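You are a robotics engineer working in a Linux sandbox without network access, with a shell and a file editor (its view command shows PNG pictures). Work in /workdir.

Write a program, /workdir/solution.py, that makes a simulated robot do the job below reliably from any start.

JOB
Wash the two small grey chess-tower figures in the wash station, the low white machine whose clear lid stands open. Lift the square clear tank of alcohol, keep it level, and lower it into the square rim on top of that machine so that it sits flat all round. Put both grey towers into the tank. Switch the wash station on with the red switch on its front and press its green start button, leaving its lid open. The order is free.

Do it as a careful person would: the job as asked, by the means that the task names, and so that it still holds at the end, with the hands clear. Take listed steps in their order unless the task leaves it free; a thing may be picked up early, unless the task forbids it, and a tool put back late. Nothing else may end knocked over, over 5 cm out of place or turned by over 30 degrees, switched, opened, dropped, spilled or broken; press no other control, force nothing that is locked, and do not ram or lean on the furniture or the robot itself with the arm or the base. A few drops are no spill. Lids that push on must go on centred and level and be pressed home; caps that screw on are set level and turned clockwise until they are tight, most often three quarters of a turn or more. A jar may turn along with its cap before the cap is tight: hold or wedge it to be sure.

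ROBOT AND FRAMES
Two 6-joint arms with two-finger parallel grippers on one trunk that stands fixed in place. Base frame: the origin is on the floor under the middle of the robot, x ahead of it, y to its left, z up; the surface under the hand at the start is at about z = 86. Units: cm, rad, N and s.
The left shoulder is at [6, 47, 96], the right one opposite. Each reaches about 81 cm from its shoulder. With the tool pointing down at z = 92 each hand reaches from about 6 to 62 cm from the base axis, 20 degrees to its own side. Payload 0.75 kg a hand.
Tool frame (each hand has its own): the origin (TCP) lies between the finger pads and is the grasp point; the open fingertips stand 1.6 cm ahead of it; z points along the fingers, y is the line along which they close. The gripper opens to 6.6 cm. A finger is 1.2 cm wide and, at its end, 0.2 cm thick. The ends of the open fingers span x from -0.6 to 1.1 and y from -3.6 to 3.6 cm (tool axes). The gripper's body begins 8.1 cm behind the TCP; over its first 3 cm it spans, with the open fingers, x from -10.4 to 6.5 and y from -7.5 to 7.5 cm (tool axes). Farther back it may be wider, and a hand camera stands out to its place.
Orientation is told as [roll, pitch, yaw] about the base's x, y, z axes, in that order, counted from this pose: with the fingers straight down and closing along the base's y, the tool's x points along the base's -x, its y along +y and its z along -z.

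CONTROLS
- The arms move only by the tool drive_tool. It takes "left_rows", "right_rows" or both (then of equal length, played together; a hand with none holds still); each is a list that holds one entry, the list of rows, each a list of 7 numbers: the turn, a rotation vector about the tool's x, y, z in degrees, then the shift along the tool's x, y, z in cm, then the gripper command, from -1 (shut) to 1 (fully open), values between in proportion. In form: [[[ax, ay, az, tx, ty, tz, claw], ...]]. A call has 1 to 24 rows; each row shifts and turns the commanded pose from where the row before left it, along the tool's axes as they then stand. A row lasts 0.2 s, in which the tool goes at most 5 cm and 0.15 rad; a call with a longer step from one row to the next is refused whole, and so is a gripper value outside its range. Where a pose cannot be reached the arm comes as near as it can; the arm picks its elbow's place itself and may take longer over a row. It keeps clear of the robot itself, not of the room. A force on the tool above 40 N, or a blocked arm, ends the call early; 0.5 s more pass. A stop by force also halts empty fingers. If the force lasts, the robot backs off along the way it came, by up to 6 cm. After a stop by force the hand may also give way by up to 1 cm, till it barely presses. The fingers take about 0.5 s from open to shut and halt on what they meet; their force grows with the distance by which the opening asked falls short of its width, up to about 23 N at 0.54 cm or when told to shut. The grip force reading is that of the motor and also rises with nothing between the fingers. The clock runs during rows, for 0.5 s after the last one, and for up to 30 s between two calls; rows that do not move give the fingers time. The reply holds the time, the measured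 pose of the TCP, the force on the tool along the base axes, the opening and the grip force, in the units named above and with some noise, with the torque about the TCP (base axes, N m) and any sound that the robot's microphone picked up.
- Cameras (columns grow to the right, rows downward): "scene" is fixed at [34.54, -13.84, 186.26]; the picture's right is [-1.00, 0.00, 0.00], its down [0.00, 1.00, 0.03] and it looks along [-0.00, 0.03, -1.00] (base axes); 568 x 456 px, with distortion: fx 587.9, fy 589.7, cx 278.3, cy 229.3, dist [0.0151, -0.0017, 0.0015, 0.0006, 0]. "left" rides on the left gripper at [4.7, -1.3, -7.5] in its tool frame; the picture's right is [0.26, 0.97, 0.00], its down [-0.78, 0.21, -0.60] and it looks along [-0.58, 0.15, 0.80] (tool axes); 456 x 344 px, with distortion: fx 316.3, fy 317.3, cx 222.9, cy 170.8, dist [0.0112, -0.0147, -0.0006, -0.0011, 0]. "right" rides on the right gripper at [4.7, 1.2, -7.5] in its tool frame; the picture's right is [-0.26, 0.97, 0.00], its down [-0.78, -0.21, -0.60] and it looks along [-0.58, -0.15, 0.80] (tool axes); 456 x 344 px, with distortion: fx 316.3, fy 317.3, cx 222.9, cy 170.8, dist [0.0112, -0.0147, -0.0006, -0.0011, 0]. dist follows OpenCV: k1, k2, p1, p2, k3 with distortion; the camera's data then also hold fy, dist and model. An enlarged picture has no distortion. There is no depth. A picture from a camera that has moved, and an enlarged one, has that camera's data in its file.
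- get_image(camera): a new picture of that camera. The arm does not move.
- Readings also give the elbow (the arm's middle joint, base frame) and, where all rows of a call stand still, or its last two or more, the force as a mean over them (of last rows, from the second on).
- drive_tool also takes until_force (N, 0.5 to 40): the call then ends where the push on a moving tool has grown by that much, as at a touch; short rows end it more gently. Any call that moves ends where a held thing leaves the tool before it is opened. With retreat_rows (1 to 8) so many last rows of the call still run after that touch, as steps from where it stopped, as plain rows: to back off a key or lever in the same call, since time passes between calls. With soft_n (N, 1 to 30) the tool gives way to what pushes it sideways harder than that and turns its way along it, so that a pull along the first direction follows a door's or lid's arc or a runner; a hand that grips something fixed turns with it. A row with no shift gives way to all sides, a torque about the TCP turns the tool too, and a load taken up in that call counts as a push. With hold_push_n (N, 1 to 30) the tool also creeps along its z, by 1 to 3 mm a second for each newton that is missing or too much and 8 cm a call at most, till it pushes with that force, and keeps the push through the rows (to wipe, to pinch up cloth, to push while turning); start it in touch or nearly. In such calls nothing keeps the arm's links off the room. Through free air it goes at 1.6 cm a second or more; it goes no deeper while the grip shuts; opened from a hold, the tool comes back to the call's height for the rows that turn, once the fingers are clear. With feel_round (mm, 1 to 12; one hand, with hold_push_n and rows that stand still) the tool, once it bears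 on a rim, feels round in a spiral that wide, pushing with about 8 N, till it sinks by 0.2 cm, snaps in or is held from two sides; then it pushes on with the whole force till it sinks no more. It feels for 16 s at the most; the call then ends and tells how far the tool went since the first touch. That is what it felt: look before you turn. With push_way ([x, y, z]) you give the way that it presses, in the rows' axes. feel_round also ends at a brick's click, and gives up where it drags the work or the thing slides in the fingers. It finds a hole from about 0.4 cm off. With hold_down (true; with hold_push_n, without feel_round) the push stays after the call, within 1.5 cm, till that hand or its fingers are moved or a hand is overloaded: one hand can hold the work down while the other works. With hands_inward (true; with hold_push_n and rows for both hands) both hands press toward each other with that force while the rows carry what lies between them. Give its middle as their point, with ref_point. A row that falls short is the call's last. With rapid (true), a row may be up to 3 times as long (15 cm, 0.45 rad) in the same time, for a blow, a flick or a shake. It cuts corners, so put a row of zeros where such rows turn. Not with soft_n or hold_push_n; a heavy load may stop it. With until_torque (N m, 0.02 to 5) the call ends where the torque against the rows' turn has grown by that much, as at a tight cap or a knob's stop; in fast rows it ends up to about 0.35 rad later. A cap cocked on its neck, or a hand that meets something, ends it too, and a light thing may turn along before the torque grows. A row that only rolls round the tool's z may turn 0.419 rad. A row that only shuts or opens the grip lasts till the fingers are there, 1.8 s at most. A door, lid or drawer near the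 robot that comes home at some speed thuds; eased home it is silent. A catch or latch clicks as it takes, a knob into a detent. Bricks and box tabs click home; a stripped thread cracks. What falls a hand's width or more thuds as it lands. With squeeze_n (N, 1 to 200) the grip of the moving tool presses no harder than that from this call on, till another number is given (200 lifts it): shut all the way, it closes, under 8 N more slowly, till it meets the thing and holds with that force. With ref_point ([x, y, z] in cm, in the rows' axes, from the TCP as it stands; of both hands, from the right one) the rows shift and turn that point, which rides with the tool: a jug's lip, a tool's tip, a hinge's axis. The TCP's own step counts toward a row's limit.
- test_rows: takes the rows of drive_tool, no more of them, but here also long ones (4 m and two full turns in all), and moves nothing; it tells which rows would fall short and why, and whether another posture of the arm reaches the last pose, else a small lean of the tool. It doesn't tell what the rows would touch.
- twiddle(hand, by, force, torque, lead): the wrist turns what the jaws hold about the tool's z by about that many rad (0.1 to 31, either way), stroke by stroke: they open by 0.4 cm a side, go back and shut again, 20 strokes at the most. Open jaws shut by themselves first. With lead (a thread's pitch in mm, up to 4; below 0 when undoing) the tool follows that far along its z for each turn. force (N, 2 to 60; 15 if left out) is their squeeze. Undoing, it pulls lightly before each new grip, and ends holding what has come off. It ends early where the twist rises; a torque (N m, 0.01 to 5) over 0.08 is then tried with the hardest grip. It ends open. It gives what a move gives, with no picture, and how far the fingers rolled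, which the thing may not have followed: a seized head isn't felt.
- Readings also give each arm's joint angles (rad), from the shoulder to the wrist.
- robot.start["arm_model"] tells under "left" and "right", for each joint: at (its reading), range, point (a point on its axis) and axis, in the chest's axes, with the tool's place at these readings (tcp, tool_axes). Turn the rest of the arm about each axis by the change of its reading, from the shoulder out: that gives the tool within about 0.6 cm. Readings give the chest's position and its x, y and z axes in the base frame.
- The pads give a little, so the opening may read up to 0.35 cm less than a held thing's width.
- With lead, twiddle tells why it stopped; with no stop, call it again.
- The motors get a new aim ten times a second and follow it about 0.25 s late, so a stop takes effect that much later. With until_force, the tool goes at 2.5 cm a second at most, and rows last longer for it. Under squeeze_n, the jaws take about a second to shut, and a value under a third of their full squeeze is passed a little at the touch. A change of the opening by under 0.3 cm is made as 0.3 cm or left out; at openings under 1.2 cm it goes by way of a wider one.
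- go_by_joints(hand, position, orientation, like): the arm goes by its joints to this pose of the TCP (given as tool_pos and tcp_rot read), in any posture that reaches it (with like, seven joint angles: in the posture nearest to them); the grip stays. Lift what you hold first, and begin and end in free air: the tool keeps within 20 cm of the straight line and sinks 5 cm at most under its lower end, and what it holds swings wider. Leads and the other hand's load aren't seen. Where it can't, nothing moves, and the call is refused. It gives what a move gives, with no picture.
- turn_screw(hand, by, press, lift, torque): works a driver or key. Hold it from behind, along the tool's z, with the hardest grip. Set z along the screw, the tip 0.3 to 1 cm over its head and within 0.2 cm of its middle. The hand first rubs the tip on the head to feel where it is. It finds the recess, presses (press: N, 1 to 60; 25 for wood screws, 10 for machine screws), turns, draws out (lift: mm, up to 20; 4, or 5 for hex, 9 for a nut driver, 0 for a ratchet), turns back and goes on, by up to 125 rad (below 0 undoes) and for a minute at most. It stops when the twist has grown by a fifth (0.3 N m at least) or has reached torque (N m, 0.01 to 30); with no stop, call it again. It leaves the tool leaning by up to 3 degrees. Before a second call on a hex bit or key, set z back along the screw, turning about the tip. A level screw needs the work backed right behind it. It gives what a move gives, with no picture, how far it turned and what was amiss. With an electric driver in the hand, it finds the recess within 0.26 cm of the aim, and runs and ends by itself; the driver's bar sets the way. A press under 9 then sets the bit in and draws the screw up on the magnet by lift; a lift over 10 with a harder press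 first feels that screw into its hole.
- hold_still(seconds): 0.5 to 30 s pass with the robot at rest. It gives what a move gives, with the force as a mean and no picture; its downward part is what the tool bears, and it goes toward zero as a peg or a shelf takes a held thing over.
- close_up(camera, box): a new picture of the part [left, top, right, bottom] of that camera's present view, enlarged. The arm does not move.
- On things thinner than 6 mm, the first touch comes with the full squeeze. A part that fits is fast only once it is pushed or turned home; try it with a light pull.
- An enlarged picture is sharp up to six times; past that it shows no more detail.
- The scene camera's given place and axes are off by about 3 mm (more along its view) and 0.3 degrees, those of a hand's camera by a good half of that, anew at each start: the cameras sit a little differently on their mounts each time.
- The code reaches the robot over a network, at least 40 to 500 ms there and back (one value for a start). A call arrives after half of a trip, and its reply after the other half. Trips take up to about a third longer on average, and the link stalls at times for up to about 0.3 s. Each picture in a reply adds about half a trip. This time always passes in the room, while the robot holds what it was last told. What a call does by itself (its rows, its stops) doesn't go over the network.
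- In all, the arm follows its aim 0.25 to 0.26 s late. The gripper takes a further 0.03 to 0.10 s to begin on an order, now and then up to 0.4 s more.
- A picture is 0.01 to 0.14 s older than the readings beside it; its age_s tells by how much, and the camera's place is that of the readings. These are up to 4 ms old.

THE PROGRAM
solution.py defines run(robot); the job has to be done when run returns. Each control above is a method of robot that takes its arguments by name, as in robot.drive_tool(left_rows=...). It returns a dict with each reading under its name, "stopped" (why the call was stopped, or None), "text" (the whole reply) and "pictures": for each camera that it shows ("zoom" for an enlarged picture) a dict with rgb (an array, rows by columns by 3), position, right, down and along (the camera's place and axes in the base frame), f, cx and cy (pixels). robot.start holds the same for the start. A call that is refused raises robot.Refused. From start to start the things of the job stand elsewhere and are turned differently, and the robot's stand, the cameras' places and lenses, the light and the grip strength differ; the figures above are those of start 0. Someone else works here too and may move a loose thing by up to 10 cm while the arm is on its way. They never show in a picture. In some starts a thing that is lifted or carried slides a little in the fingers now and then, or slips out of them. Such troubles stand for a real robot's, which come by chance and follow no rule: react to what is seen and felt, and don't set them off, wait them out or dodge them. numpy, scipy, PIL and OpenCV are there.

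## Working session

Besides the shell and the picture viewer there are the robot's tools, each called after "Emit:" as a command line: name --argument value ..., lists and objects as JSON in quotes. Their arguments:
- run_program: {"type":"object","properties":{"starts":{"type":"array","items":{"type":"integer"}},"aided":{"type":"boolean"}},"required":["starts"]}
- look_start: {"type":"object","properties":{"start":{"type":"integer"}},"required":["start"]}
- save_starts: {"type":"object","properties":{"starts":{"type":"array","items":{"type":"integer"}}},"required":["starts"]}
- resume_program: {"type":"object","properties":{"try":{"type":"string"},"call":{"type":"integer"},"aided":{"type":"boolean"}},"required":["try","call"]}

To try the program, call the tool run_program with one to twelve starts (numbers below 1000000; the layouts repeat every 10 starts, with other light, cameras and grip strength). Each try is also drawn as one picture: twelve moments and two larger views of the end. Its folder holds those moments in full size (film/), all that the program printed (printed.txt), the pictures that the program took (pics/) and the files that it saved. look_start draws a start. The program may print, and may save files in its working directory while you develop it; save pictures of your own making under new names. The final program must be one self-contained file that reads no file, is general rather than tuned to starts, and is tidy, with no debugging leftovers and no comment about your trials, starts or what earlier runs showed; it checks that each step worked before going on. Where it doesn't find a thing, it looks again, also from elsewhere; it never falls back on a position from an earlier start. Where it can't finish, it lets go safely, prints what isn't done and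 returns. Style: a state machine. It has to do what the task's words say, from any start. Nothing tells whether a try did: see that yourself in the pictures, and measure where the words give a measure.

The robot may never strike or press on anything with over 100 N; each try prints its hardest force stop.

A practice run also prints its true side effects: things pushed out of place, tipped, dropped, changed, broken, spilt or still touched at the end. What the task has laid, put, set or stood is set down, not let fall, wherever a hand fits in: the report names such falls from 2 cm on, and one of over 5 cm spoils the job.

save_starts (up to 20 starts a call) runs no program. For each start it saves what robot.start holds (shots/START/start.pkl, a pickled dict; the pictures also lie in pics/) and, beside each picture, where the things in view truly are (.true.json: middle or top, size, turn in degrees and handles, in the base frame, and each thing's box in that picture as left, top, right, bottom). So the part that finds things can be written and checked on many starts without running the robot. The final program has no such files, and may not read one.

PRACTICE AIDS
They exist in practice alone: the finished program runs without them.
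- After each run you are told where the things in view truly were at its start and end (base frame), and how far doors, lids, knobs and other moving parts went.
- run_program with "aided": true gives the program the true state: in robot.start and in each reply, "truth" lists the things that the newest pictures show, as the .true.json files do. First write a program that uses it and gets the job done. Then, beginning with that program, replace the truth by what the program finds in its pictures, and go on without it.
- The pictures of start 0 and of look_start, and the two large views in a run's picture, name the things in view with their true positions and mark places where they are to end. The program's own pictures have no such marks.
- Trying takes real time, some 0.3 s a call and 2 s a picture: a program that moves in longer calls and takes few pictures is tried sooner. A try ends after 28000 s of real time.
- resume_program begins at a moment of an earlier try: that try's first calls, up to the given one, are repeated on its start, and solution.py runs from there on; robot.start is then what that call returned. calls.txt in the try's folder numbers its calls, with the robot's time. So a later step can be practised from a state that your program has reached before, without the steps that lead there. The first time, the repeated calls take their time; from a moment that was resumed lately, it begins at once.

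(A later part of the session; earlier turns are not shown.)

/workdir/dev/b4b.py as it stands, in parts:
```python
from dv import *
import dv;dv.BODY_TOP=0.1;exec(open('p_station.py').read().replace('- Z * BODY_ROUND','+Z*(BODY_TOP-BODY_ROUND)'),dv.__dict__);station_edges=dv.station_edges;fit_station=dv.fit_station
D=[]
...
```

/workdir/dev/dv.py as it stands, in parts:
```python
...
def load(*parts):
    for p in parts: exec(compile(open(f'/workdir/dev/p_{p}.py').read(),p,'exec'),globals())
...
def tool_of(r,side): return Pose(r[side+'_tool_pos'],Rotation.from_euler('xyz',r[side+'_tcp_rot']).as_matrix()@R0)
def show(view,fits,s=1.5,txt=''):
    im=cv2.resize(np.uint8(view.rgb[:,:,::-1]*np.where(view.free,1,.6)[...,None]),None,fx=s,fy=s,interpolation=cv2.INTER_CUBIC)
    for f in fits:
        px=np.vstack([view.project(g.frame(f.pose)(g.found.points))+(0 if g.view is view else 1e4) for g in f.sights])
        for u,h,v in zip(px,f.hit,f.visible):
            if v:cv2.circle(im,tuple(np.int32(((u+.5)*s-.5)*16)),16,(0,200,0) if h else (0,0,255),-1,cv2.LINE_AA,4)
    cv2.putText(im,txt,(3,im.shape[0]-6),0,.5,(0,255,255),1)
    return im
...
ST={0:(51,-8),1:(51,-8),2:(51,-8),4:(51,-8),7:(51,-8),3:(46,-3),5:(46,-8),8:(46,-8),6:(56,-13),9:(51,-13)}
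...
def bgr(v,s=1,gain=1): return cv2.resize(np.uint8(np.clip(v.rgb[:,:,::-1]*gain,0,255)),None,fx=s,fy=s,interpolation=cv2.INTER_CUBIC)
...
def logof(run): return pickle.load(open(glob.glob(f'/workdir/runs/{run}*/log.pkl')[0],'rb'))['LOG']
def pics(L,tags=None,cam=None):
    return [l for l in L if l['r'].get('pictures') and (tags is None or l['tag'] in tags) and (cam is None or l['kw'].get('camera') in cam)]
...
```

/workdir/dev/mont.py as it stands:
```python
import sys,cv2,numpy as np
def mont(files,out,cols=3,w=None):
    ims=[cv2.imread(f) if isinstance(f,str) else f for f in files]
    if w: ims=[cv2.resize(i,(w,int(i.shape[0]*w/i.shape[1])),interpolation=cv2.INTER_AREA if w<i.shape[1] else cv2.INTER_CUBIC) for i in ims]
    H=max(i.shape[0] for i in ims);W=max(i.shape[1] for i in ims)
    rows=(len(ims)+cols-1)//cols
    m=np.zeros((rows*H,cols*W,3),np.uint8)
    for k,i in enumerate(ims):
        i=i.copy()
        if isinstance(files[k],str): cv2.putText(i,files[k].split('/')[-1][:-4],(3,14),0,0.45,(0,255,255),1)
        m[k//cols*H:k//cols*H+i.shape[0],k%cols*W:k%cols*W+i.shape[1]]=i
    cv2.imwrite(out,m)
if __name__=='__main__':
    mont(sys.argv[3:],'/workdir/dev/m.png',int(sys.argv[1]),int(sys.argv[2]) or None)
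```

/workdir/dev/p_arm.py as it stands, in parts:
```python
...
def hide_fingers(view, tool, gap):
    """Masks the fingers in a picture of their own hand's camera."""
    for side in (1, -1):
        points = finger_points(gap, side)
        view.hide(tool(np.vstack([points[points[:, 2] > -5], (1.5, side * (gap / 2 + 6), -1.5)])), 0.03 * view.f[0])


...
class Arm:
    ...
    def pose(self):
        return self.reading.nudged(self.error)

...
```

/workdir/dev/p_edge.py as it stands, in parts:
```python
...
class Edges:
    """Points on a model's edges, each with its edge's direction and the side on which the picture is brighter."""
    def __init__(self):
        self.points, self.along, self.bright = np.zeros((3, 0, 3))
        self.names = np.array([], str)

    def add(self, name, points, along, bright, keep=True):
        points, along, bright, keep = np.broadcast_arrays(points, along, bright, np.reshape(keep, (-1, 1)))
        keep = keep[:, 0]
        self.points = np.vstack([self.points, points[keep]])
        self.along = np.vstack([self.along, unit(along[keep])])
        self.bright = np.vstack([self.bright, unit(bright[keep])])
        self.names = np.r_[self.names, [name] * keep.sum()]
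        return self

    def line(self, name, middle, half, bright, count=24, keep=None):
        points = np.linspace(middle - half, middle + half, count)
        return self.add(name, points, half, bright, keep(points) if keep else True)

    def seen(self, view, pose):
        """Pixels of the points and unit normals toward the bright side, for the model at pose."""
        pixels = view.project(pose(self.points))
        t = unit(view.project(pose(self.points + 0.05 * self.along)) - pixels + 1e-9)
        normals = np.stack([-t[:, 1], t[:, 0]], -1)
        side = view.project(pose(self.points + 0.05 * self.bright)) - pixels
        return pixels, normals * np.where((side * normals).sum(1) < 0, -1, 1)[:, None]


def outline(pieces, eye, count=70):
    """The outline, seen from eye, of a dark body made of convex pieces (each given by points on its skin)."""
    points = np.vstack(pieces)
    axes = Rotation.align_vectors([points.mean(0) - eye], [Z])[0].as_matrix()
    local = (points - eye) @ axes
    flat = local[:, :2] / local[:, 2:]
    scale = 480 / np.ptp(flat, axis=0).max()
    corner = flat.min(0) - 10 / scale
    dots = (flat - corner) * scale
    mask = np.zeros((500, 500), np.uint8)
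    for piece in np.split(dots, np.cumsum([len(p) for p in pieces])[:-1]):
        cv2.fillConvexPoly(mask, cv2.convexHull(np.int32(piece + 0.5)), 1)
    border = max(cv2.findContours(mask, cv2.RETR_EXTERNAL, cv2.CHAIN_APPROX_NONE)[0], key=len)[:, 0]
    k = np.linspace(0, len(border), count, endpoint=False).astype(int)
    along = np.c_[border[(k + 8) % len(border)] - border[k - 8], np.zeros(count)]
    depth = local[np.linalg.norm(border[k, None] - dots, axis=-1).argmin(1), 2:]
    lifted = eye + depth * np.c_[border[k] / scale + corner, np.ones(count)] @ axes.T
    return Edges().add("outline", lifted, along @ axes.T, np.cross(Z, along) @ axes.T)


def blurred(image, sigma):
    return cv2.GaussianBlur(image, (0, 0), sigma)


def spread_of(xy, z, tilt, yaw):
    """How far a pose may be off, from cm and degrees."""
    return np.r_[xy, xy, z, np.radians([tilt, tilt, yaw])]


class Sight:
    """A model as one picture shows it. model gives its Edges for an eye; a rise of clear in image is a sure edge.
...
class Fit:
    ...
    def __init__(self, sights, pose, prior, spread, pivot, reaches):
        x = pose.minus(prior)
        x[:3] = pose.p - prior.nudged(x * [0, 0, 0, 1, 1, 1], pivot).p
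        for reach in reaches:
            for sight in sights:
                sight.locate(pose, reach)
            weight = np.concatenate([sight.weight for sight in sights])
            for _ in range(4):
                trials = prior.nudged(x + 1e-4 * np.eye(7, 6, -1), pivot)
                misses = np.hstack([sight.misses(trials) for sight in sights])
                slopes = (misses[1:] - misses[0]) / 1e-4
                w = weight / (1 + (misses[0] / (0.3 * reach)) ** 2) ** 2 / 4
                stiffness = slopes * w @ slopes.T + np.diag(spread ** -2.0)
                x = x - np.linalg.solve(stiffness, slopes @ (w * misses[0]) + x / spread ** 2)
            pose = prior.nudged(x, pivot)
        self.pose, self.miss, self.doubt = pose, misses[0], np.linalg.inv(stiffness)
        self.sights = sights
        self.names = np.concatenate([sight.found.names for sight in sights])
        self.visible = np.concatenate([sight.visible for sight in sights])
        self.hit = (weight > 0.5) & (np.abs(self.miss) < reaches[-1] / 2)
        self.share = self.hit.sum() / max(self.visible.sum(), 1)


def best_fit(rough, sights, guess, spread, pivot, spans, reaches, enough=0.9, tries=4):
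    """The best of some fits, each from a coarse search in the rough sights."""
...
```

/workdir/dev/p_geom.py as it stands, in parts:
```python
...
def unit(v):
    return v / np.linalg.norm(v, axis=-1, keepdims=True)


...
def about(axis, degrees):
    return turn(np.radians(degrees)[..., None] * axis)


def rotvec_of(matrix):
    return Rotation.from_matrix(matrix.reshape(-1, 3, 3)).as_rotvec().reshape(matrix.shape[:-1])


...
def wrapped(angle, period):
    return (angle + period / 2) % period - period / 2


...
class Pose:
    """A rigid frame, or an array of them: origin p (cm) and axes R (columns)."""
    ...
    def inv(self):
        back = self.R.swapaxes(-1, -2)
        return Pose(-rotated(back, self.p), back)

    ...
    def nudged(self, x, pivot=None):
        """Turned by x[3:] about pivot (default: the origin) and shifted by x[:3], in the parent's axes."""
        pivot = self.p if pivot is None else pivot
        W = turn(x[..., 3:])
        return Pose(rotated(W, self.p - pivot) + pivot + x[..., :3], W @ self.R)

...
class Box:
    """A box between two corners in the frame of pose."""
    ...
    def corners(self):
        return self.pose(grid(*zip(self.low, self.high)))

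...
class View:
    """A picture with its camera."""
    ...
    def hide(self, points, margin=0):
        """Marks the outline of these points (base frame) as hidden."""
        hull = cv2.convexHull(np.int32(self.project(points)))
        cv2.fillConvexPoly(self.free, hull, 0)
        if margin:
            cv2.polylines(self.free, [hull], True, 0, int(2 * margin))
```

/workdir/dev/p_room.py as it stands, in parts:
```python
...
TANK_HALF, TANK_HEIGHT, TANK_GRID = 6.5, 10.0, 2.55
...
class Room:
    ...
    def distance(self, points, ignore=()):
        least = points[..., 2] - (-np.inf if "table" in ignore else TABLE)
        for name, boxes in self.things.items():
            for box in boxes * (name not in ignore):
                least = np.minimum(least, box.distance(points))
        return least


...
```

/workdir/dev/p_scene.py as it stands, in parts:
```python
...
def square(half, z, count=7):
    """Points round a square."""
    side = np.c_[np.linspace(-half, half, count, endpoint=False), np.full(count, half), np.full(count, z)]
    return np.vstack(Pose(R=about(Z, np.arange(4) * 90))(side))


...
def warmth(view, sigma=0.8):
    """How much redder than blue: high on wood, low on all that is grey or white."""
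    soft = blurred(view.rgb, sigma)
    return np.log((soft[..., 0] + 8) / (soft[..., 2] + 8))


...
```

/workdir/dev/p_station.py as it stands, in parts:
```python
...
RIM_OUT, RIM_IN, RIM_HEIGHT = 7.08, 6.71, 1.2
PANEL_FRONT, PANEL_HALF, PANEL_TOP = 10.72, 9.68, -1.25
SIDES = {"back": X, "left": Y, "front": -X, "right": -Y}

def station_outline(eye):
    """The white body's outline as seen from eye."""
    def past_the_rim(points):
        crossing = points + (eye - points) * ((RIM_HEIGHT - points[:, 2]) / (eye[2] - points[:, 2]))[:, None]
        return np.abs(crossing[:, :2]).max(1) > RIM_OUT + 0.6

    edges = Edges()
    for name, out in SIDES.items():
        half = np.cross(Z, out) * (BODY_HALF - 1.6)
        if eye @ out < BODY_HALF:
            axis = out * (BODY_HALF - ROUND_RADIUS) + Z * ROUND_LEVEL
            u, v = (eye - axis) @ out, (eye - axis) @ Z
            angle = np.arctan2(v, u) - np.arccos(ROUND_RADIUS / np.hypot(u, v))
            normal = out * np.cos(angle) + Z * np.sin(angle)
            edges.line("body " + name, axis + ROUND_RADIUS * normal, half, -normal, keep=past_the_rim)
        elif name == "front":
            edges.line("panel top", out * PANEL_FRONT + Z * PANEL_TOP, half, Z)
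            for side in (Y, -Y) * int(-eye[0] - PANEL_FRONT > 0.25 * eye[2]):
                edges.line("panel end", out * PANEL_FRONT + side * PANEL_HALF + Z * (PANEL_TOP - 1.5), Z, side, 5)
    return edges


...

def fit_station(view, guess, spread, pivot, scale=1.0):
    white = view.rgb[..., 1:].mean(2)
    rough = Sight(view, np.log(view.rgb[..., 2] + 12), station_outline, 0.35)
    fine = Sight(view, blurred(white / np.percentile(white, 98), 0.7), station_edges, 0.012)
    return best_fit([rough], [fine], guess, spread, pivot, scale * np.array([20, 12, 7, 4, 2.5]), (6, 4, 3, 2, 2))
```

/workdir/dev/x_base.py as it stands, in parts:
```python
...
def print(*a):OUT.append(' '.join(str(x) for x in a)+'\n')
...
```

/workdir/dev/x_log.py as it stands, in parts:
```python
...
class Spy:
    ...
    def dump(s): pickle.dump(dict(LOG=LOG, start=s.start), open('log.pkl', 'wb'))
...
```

View /workdir/dev/m.png

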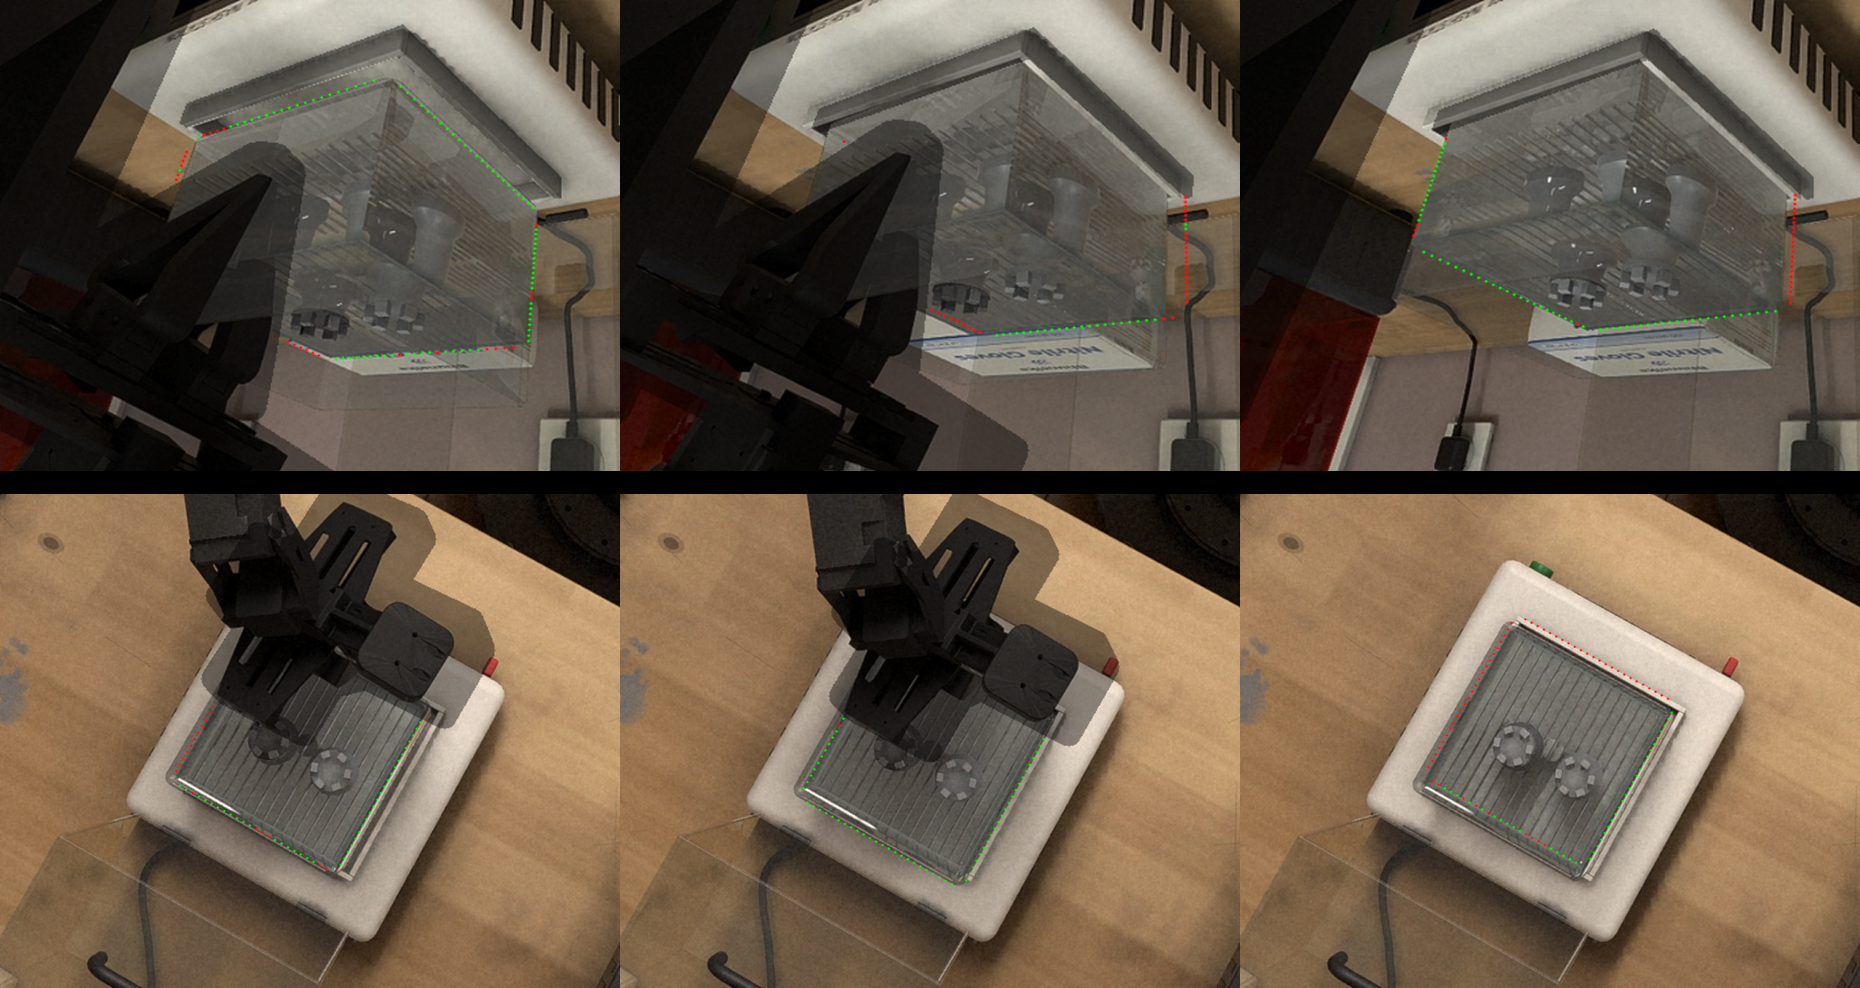

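```bash
cd /workdir/dev; python - <<'E'
from dv import *
for r in('007_start4','007_start6'):
    D=pickle.load(open(f'/workdir/runs/{r}/log.pkl','rb'));print(type(D),list(D.keys()) if isinstance(D,dict) else len(D))
    L=D['LOG'] if isinstance(D,dict) else D
    print(type(L[0]), [ (k,type(x).__name__) for k,x in (L[0].items() if isinstance(L[0],dict) else enumerate(L[0]))])
L=logof('008');print([(l['n'],l['tag'],l['call'][0]) for l in pics(L,None,['left'])])
E
sed -n 1,60p e5.py | cut -c1-220
```

```text
<class 'dict'> ['LOG', 'MOV', 'start']
<class 'dict'> [('tag', 'str'), ('side', 'str'), ('cam', 'str'), ('last', 'dict'), ('r', 'dict')]
<class 'dict'> ['LOG', 'MOV', 'start']
<class 'dict'> [('tag', 'str'), ('side', 'str'), ('cam', 'str'), ('last', 'dict'), ('r', 'dict')]
[(7, 'calib', 'g'), (44, 'hover', 'g'), (46, 'hover', 'g'), (49, 'around', 'g'), (51, 'shut', 'g'), (53, 'lift', 'g'), (55, 'relay', 'g'), (59, 'relay', 'g'), (61, 'relay', 'g'), (64, 'relay', 'g'), (97, 'empty', 'g'), (98, 'empty', 'g'), (99, 'empty', 'c'), (121, 'tankcarry', 'c'), (127, 'level', 'c'), (133, 'ready', 'c'), (137, 'dip', 'c'), (141, 'dip', 'c'), (145, 'push', 'c'), (149, 'down', 'c'), (155, 'clear', 'c'), (215, 'end', 'c'), (218, 'end', 'c')]
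def run(robot):
    a=Arm(robot,'right');b=Arm(robot,'left');rng=np.random.default_rng(int(abs(a.tool.p[0])*100))
    T={t['name']:t for t in robot.start['truth']}
    c=np.array(T['wash station']['centre']);c[2]=0;S=Pose(c+[0,0,92]);t=np.array(T['wash tank']['centre']);t[2]=0
    sv=View(robot.start['pictures']['scene'])
    a.go(Pose([25,-35,115],DOWN))
    a.pic('empty','scene');a.pic('tank','scene',box_of(sv,cube(t,8.5,86,96),0));sb=box_of(sv,cube(c,10.5,92,103),0);a.pic('seat','scene',sb)
    O=look_pose(b,c+[-25,24,112],c+[0,0,96],(200,210));print(O.p,O.R[:,2],b.chain.slack(O))
    b.go(Pose([26,25,116],DOWN));b.go(O);v=b.pic('empty');b.calib(S)
    v.pose=b.tool.nudged(b.err)@b.tool.inv()@v.pose
    lb=box_of(v,cube(c,8.5,92,104),0);b.pic('empty',box=lb)
    def look(tag):
        b.pic(tag,box=lb);a.pic(tag);a.pic(tag,'scene',sb);k=a.truth.get('wash tank');print('  ',tag,k and [k[x] for x in k if x not in('name','size','box')]);return k
    Rg=about(X,10)@about(Z,90)@DOWN
    a.go(Pose(t+[-8,3,108],Rg));a.go(Pose(t+[-6.5,8,105],Rg));a.calib(S)
    a.go(Pose(t+[-3,-2,108],Rg));a.pic('above')
    G=Pose(t+[-6.2,0,92.5],Rg);G0=a.reading(G)
    a.go(G0.shifted([0,0,8]));a.fix(G0.shifted([0,0,8]),1);a.pic('hover');a.pic('hover','scene',box_of(sv,cube(t,8.5,86,96),0))
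    a.go(a.aim.shifted([0,0,-8]),step=1,grip=-.2);a.fix(G0)
    a.go(grip=-1,tail=3,tag='shut');a.pic('shut');a.pic('shut','scene');k=a.truth['wash tank'];print(k['centre'])
    K0=Pose(np.array(k['centre'])-[0,0,5],about(Z,k['yaw']%360-180));R1=a.tool
    hold=R1.inv()@K0.nudged(np.r_[0,0,0,0,np.radians(6.5),0],R1.p)
    a.go(a.aim.nudged(np.r_[0,0,4.5,0,np.radians(-10.5),0]),step=.3,deg=1);a.pic('lift')
    a.go(a.aim.shifted([0,0,6.5]),step=.7);a.pic('lift')
    a.go(a.aim.shifted(c-t),step=1,tag='over');k=look('over')
    def retruth(k):
        K=a.tool@hold;K=Pose(K.p,about(Z,(k['yaw']%360-180)-K.yaw)@K.R);K=Pose(np.array(k['centre'])-5*K.R[:,2],K.R);return a.tool.inv()@K
    hold=retruth(k)
    def put(x,y,z,rx,ry,rz,tag,n=2):
        K=S.nudged(np.r_[x,y,z,np.radians([rx,ry,rz])]);a.fix(K@hold.inv(),n,tag=tag);return look(tag)
    for i in range(2):
        hold=retruth(put(*rng.uniform(-.8,.8,2),rng.uniform(2,2.6),*rng.uniform(-2.5,2.5,3),'rand'))
    hold=retruth(put(-.3,-.3,2.1,-2.5,2.5,0,'ready'))
    a.go(a.aim.shifted([0,0,-1.]),step=.2,tail=1,tag='dip');look('dip')
    a.go(a.aim.shifted([0,0,-1.]),step=.2,tail=1,tag='dip');look('dip')
    a.go(a.aim.shifted([.8,.8,0]),step=.15,tail=1,tag='push');look('push')
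    A=a.aim;E=(S@R1.inv().__matmul__(K0).inv()).shifted([.3,.3,0]);E=Pose([A.p[0],A.p[1],E.p[2]],E.R)
    a.go(E,step=.25,deg=1,tail=1,tag='down');look('down')
    a.go(grip=-.2,tail=2,tag='open');look('open')
    a.go(a.aim.nudged(np.r_[0,0,7,np.radians(10),0,0]),step=1);look('up')
    a.go(a.aim.shifted([-12,-12,2]),grip=1);look('clear');b.pic('clear')
    dump(robot)
```

```bash
cd /workdir/dev; python - <<'E'
s=open('p_edge.py').read()
s=s.replace('''    def seen(self, view, pose):''','''    def past(self, box, eye):
        """Those that the box does not screen from eye."""
        way = self.points[:, None] + unit(eye - self.points)[:, None] * np.arange(0.8, 25, 0.5)[:, None]
        return Edges().add(self.points, self.along, self.bright, box.distance(way).min(1) > 0)

    def seen(self, view, pose):''')
s=s.replace('''        self.names = np.array([], str)

    def add(self, name, points''','''
    def add(self, points''')
s=s.replace("        self.names = np.r_[self.names, [name] * keep.sum()]\n","")
s=s.replace("def line(self, name, middle","def line(self, middle").replace("self.add(name, points","self.add(points").replace('.add("outline", lifted','.add(lifted')
s=s.replace("        self.names = np.concatenate([sight.found.names for sight in sights])\n","")
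open('p_edge.py','w').write(s)
import re
for f in('station','scene','panel','tank'):
    s=open(f'p_{f}.py').read()
    s=re.sub(r'\.line\("[a-z ]+"( \+ name)?, ','.line(',s)
    s=s.replace("for name, out in SIDES.items()","for out in SIDES").replace('SIDES = {"back": X, "left": Y, "front": -X, "right": -Y}','SIDES = [X, Y, -X, -Y]').replace('elif name == "front":','elif out[0] < 0:')
    open(f'p_{f}.py','w').write(s)
s=open('p_station.py').read()
a=s.index('def fit_station')
s=s[:a]+'''def fit_station(view, guess, spread, pivot, scale=1.0, screen=None):
    """screen is a box, in the station's frame, that hides a part of it."""
    def shown(model):
        return lambda eye: model(eye).past(screen, eye) if screen else model(eye)

    white = view.rgb[..., 1:].mean(2)
    rough = Sight(view, np.log(view.rgb[..., 2] + 12), shown(station_outline), 0.35)
    fine = Sight(view, blurred(white / np.percentile(white, 98), 0.7), shown(station_edges), 0.012)
    return best_fit([rough], [fine], guess, spread, pivot, scale * np.array([20, 12, 7, 4, 2.5]), (6, 4, 3, 2, 2))
'''
open('p_station.py','w').write(s)
E
cat > mkrim.py <<'E'
from dv import *
out=[]
for run,i in(('007_start4',4),('007_start6',6),('008',4),('011',9)):
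    L=[l for l in logof(run) if l['r'].get('pictures')];S=Pose([*ST[i],92]);C=None
    for l in L:
        cam=l.get('cam') or l['kw']['camera']
        if cam!='left':continue
        k,p=list(l['r']['pictures'].items())[0];v=View(p);T=tool_of(l['last'],'left')
        if k!='zoom' and l['tag']=='empty':
            hide_fingers(v,T,6.6);f=fit_station(v,S,spread_of(.6,.6,3,3),T.p);C=S@f.pose.inv();print(run,f.share)
        if k=='zoom' and l['tag']!='empty':
            tr={t['name']:t for t in l['r']['truth']};v.pose=C@v.pose
            if 'wash tank' not in tr:continue
            st=tr['wash station'];S1=Pose([*st['centre'][:2],92],about(Z,st['yaw']+90));t=tr['wash tank']
            out.append((run,l['tag'],v,S1,t));print(run,l['tag'],S1.p,S1.yaw,t['centre'],t['yaw'],t['tilt'],t['foot_top_z'])
pickle.dump([(a,b,{**v.__dict__,'pose':(v.pose.p,v.pose.R)},(S.p,S.R),t) for a,b,v,S,t in out],open('rim.pkl','wb'))
mont([bgr(o[2],1,1.3)[::-1,::-1].copy() for o in out[::2]],'m.png',5,380)
E
python mkrim.py
```

```text
007_start4 0.9936708860759493
007_start4 over [51. -8. 92.] 0.0 [50.6, -8.3, 99.9] -180.0 1 [94.8, 105.1]
007_start4 rand [51. -8. 92.] 0.0 [50.6, -8.7, 99.2] 178.0 1 [94.1, 104.4]
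007_start4 rand [51. -8. 92.] 0.0 [51.1, -8.4, 99.4] 180.0 2 [94.1, 104.7]
007_start4 ready [51. -8. 92.] 0.0 [50.9, -8.0, 99.2] 180.0 4 [93.6, 104.7]
007_start4 dip [51. -8. 92.] 0.0 [51.0, -7.9, 98.0] 180.0 4 [92.4, 103.5]
007_start4 dip [51. -8. 92.] 0.0 [51.1, -7.9, 97.0] 180.0 0 [92.0, 102.0]
007_start4 push [51. -8. 92.] 0.0 [51.2, -7.8, 97.1] 180.0 1 [92.0, 102.1]
007_start4 down [51. -8. 92.] 0.0 [51.2, -7.8, 97.0] 180.0 0 [92.0, 102.0]
007_start4 open [51. -8. 92.] 0.0 [51.2, -7.8, 97.0] 180.0 0 [92.0, 102.0]
007_start4 up [51. -8. 92.] 0.0 [51.2, -7.8, 97.0] 180.0 0 [92.0, 102.0]
007_start4 clear [51. -8. 92.] 0.0 [51.2, -7.8, 97.0] 180.0 0 [92.0, 102.0]
007_start6 1.0
007_start6 over [ 56. -13.  92.] 0.0 [55.9, -12.8, 100.7] -179.0 3 [95.4, 106.0]
007_start6 rand [ 56. -13.  92.] 0.0 [55.6, -13.3, 99.0] 179.0 3 [93.6, 104.5]
007_start6 rand [ 56. -13.  92.] 0.0 [55.7, -12.7, 98.4] -179.0 1 [93.2, 103.6]
007_start6 ready [ 56. -13.  92.] 0.0 [55.4, -13.2, 98.4] 179.0 4 [92.8, 103.9]
007_start6 dip [ 56. -13.  92.] 0.0 [55.4, -13.2, 98.2] 179.0 2 [92.9, 103.5]
007_start6 dip [ 56. -13.  92.] 0.0 [55.4, -13.2, 98.2] 179.0 0 [93.2, 103.2]
007_start6 push [ 56. -13.  92.] 0.0 [56.1, -12.9, 97.2] 179.0 2 [92.0, 102.4]
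007_start6 down [ 56. -13.  92.] 0.0 [56.1, -12.9, 97.0] 179.0 0 [92.0, 102.0]
007_start6 open [ 56. -13.  92.] 0.0 [56.1, -12.9, 97.0] 179.0 0 [92.0, 102.0]
007_start6 up [ 56. -13.  92.] 0.0 [56.1, -12.9, 97.0] 179.0 0 [92.0, 102.0]
007_start6 clear [ 56. -13.  92.] 0.0 [56.1, -12.9, 97.0] 179.0 0 [92.0, 102.0]
008 1.0
008 1.0
008 tankcarry [50.2  1.9 92. ] -9.999999999999998 [50.6, -12.0, 98.7] -100.0 37 [90.4, 107.1]
008 level [50.4  6.3 92. ] -7.0 [51.0, -8.5, 98.3] -92.0 35 [90.4, 106.2]
008 ready [50.4  6.3 92. ] -7.0 [51.3, -6.5, 99.7] -78.0 33 [92.0, 107.4]
008 dip [51.1  6.8 92. ] -5.0 [51.6, -6.3, 99.8] -83.0 33 [91.5, 108.1]
008 dip [51.4  7.  92. ] -5.0 [51.7, -6.2, 99.8] -84.0 32 [91.4, 108.2]
008 push [51.7  7.4 92. ] -4.0 [52.3, -5.8, 99.8] -84.0 32 [91.4, 108.2]
008 down [52.4  8.3 92. ] -1.0 [52.9, -8.7, 93.8] -91.0 31 [86.0, 101.6]
008 clear [52.4  8.3 92. ] -1.0 [53.0, -10.1, 91.0] -89.0 0 [86.0, 96.0]Traceback (most recent call last):
  File "/workdir/dev/mkrim.py", line 14, in <module>
    st=tr['wash station'];S1=Pose([*st['centre'][:2],92],about(Z,st['yaw']+90));t=tr['wash tank']
       ~~^^^^^^^^^^^^^^^^
KeyError: 'wash station'
```

```bash
cd /workdir/dev; sed -i "s/('008',4),//" mkrim.py; python mkrim.py | tail -9; cat > p_tank.py <<'E'


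# ---------------------------------------------------------------- the tank over the rim

TANK_ROUND = 0.45
FOOT_Z=0
FAR_LEVEL=7.4
FAR_HALF=6.3


def on_liquid(pose):
    """The level frame in which the liquid's surface keeps its place."""
    return Pose(pose(LIQUID_LEVEL * Z) - LIQUID_LEVEL * Z, about(Z, pose.yaw))


def far_liquid_edges(eye):
    edges = Edges()
    for out in SIDES:
        if eye @ out < 0:
            edges.line(out * FAR_HALF + Z * FAR_LEVEL, np.cross(Z, out) * (LIQUID_HALF - 0.7), Z, 16)
    return edges


def tank_feet(eye):
    """The lower edges of the walls that face the eye."""
    edges = Edges()
    for out in SIDES:
        if eye @ out > TANK_HALF + 2:
            edges.line(out * TANK_HALF + FOOT_Z*Z, np.cross(Z, out) * (TANK_HALF - 0.8), -Z)
    return edges


def tank_uprights(eye):
    """The rounded upright edges that bound the tank's outline."""
    edges = Edges()
    for side in (1, -1):
        axes = square(TANK_HALF - TANK_ROUND, 3.6, 1)
        outs = side * unit(np.cross(Z, axes - eye))
        k = ((axes * outs).sum(1)).argmax()
        edges.line(axes[k] + TANK_ROUND * outs[k], 3.2 * Z, outs[k], 30)
    return edges


def grey_on_bright(view, soft):
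    """An image in which grey things are dark, both against wood and against white."""
    return warmth(view, soft) + 0.4 * np.log(blurred(view.rgb[..., 1], soft) + 8)


def hide_black(view):
    light = blurred(view.rgb.max(2), 0.7)
    view.free &= cv2.erode(np.uint8(light > 0.22 * np.percentile(light, 98)), np.ones((3, 3)))


def fit_tank_over_rim(view, guess, spread):
    light = np.log(blurred(view.rgb.mean(2), 0.6) + 8)
    grey = grey_on_bright(view, 0.8)
    rough = [Sight(view, light, tank_feet, 0.15), Sight(view, grey, tank_uprights, 0.2),
             Sight(view, grey, far_liquid_edges, 0.2, on_liquid)]
    fine = [Sight(view, s.image, s.model, s.clear * 0.15, s.frame) for s in rough]
    return best_fit(rough, fine, guess, spread, guess(5 * Z), (10, 6, 4, 2.5), (5, 4, 3, 3), 0.85)
E
cat > c14.py <<'E'
from dv import *
import dv,copy
def data():
    for run,tag,d,S,t in pickle.load(open('rim.pkl','rb')):
        v=View.__new__(View);v.__dict__.update(d);v.pose=Pose(*d['pose']);yield run,tag,v,Pose(*S),t
def prep(v,S,G):
    hide_black(v);f=fit_station(v,S,spread_of(.2,.2,.7,.7),v.pose.p,.4,Box(S.inv()@G,(-6.5,-6.5,0),(6.5,6.5,10)));v.pose=S@f.pose.inv()@v.pose
    for k in(1,2):v.hide(Box(S@Pose(R=about(Z,90*k)),(RIM_IN,-RIM_OUT,0),(RIM_OUT,RIM_OUT,RIM_HEIGHT)).corners())
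    return f
if __name__=='__main__':
  ims=[];rng=np.random.default_rng(int(sys.argv[1]) if len(sys.argv)>1 else 0)
  for i,(run,tag,v,S,t) in enumerate(data()):
    if t['tilt']>8:continue
    K=Pose(np.array(t['centre'])-[0,0,5],about(Z,wrapped(t['yaw'],90)));G=K.nudged(rng.normal(size=6)*spread_of(.4,.4,1.5,1.5));vs=[]
    g=prep(v,S,G);f=fit_tank_over_rim(v,G,spread_of(.5,.5,2,2));n=np.cumsum([len(s.pixels) for s in f.sights])[:-1]
    print(i,run[-1],tag[:5],'st %.2f %d'%(g.share,g.visible.sum()),'%.2f'%f.share,[int(h.sum()) for h in np.split(f.hit,n)],f.pose(5*Z)-t['centre'],np.degrees(rotvec_of(f.pose.R@K.R.T)).round(1),'tilt',t['tilt'],'z',round(t['centre'][2]-97,1),[round(float(np.median(m[h])),1) if h.any() else None for m,h in zip(np.split(f.miss,n),np.split(f.hit,n))])
    ims+=[cv2.convertScaleAbs(show(v,[f],1.5,str(i)),alpha=1.3)]
  mont([ims[int(k)] for k in sys.argv[2:]] or ims[::4],'m.png',3,620)
E
python c14.py
```

```text
011 level [ 51. -13.  92.] 0.0 [50.9, -13.1, 98.8] -90.0 1 [93.7, 103.9]
011 ready [ 51. -13.  92.] 0.0 [50.8, -13.0, 99.1] -90.0 2 [93.8, 104.5]
011 dip [ 51. -13.  92.] 0.0 [51.1, -12.9, 98.7] -90.0 2 [93.4, 103.9]
011 dip [ 51. -13.  92.] 0.0 [51.1, -13.0, 97.8] -90.0 2 [92.6, 103.1]
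011 push [ 51. -13.  92.] 0.0 [51.3, -12.7, 97.3] -90.0 2 [92.0, 102.7]
011 down [ 51. -13.  92.] 0.0 [51.2, -12.8, 97.0] -90.0 0 [92.0, 102.0]
011 clear [ 51. -13.  92.] 0.0 [51.2, -12.8, 97.0] -90.0 0 [92.0, 102.0]
011 end [ 51.5 -13.   92. ] 2.0 [51.6, -12.8, 97.0] -88.0 0 [92.0, 102.0]
011 end [ 51.5 -13.   92. ] 2.0 [51.6, -12.8, 97.0] -88.0 0 [92.0, 102.0]
0 4 over st 0.96 84 0.61 [15, 38, 17] [ 0.29 -0.26 -0.4 ] [0.3 0.9 2.1] tilt 1 z 2.9 [0.3, -0.1, 0.2]
1 4 rand st 0.99 77 0.62 [11, 41, 19] [ 0.17 -0.21 -0.35] [-0.4 -0.7 -0.7] tilt 1 z 2.2 [-0.1, 0.0, -0.1]
2 4 rand st 1.00 76 0.66 [18, 38, 19] [ 0.22 -0.35 -0.37] [-0.5  2.   2.4] tilt 2 z 2.4 [0.2, -0.1, 0.1]
3 4 ready st 0.97 78 0.67 [36, 28, 14] [ 0.26 -0.51 -0.11] [0.9 1.9 0.8] tilt 4 z 2.2 [0.0, -0.3, 0.4]
4 4 dip st 0.97 75 0.80 [31, 41, 12] [ 0.24 -0.27  0.29] [-2.1  2.8 -0.3] tilt 4 z 1.0 [-0.0, 0.1, -0.1]
5 4 dip st 1.00 75 0.82 [0, 36, 17] [ 0.29 -0.24 -0.42] [0.1 0.6 0.4] tilt 0 z 0.0 [None, 0.1, 0.0]
6 4 push st 0.99 75 0.61 [3, 42, 13] [ 0.31 -0.3   1.1 ] [-0.6  0.7  1. ] tilt 1 z 0.1 [0.3, 0.0, -0.0]
7 4 down st 0.96 78 0.57 [3, 41, 8] [ 0.3  -0.38  0.91] [0.1 1.6 2.2] tilt 0 z 0.0 [0.2, 0.0, -0.0]
8 4 open st 0.96 77 0.59 [0, 34, 4] [ 0.31 -0.33  0.1 ] [-1.8  0.   0.7] tilt 0 z 0.0 [None, 0.0, -0.1]
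9 4 up st 1.00 74 0.80 [0, 35, 28] [ 0.21 -0.25 -0.4 ] [0.2 0.  0.8] tilt 0 z 0.0 [None, 0.1, 0.1]
10 4 clear st 0.99 76 0.83 [0, 40, 28] [ 0.23 -0.26 -0.41] [-0.1 -0.1  0.7] tilt 0 z 0.0 [None, 0.0, 0.1]
11 6 over st 0.89 79 0.57 [8, 35, 20] [ 0.15 -0.29 -0.42] [-0.3 -1.8  3.3] tilt 3 z 3.7 [0.1, 0.0, -0.0]
12 6 rand st 0.90 72 0.59 [9, 38, 21] [ 0.17 -0.21 -0.32] [1.7 1.4 0.8] tilt 3 z 2.0 [0.2, -0.0, 0.1]
13 6 rand st 0.70 44 0.89 [0, 42, 21] [-0.22 -0.59 -0.8 ] [-0.3 -0.8 -1. ] tilt 1 z 1.4 [None, 0.0, 0.1]
14 6 ready st 1.00 45 0.70 [6, 35, 18] [ 0.21 -0.34 -0.39] [-1.1  3.   1.6] tilt 4 z 1.4 [0.2, 0.0, 0.3]
15 6 dip st 1.00 61 0.77 [3, 35, 21] [ 0.19 -0.33 -0.35] [-2.2  1.3  2.4] tilt 2 z 1.2 [0.0, 0.0, 0.0]
16 6 dip st 1.00 64 0.80 [2, 37, 21] [ 0.24 -0.28 -0.36] [-1.4 -0.1  2.5] tilt 0 z 1.2 [-0.0, 0.0, 0.0]
17 6 push st 0.98 64 0.71 [6, 41, 13] [ 0.08 -0.14  1.02] [-2.   0.2  1.7] tilt 2 z 0.2 [-0.7, 0.0, -0.1]
18 6 down st 0.98 62 0.84 [0, 37, 17] [ 0.27 -0.23 -0.4 ] [-0.1 -0.1  1. ] tilt 0 z 0.0 [None, 0.0, 0.1]
19 6 open st 0.97 65 0.59 [3, 38, 14] [ 0.33 -0.3   1.12] [0.4 1.3 1.9] tilt 0 z 0.0 [0.1, -0.0, 0.0]
20 6 up st 0.98 62 0.82 [0, 35, 28] [ 0.27 -0.24 -0.36] [-1.5 -1.1  0.8] tilt 0 z 0.0 [None, -0.0, -0.1]
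21 6 clear st 1.00 62 0.88 [0, 38, 30] [ 0.21 -0.19 -0.34] [-0.9 -1.2  1.2] tilt 0 z 0.0 [None, 0.0, 0.0]
23 1 level st 0.56 71 0.81 [22, 41, 18] [-0.12 -0.51 -0.21] [0.5 0.6 0.8] tilt 1 z 1.8 [-0.0, 0.1, 0.1]
24 1 ready st 0.53 68 0.90 [44, 37, 21] [-0.04 -0.48 -0.27] [-2.   2.1  0.1] tilt 2 z 2.1 [0.1, -0.2, 0.3]
25 1 dip st 0.54 70 0.85 [39, 41, 18] [-0.08 -0.48 -0.25] [-0.7  2.3  1.3] tilt 2 z 1.7 [0.1, -0.1, 0.1]
26 1 dip st 0.70 69 0.85 [0, 40, 18] [-0.14 -0.4  -0.26] [-2.4  1.2 -0.6] tilt 2 z 0.8 [None, 0.1, 0.1]
27 1 push st 0.70 71 0.89 [0, 33, 22] [-0.12 -0.61 -0.26] [-2.9  1.7  2.3] tilt 2 z 0.3 [None, -0.0, -0.0]
28 1 down st 1.00 67 0.71 [7, 39, 14] [ 0.22 -0.25  1.05] [-0.9 -0.4  0.8] tilt 0 z 0.0 [-0.4, 0.0, -0.0]
29 1 clear st 0.96 71 0.92 [0, 41, 31] [ 0.26 -0.27 -0.1 ] [0.7 0.7 0.6] tilt 0 z 0.0 [None, 0.0, 0.1]
30 1 end st 1.00 24 0.83 [0, 24, 5] [ 0.13 -0.28 -0.05] [-0.4 -0.8 -0.4] tilt 0 z 0.0 [None, -0.0, 0.0]
31 1 end st 1.00 23 0.77 [0, 24, 3] [ 0.06 -0.2   0.25] [-0.6 -0.4  0.8] tilt 0 z 0.0 [None, -0.0, 0.0]
```

```bash
cd /workdir/dev; python c14.py 0 1 6 12 22 27 28 >/dev/null
```

```text
(no output)
```

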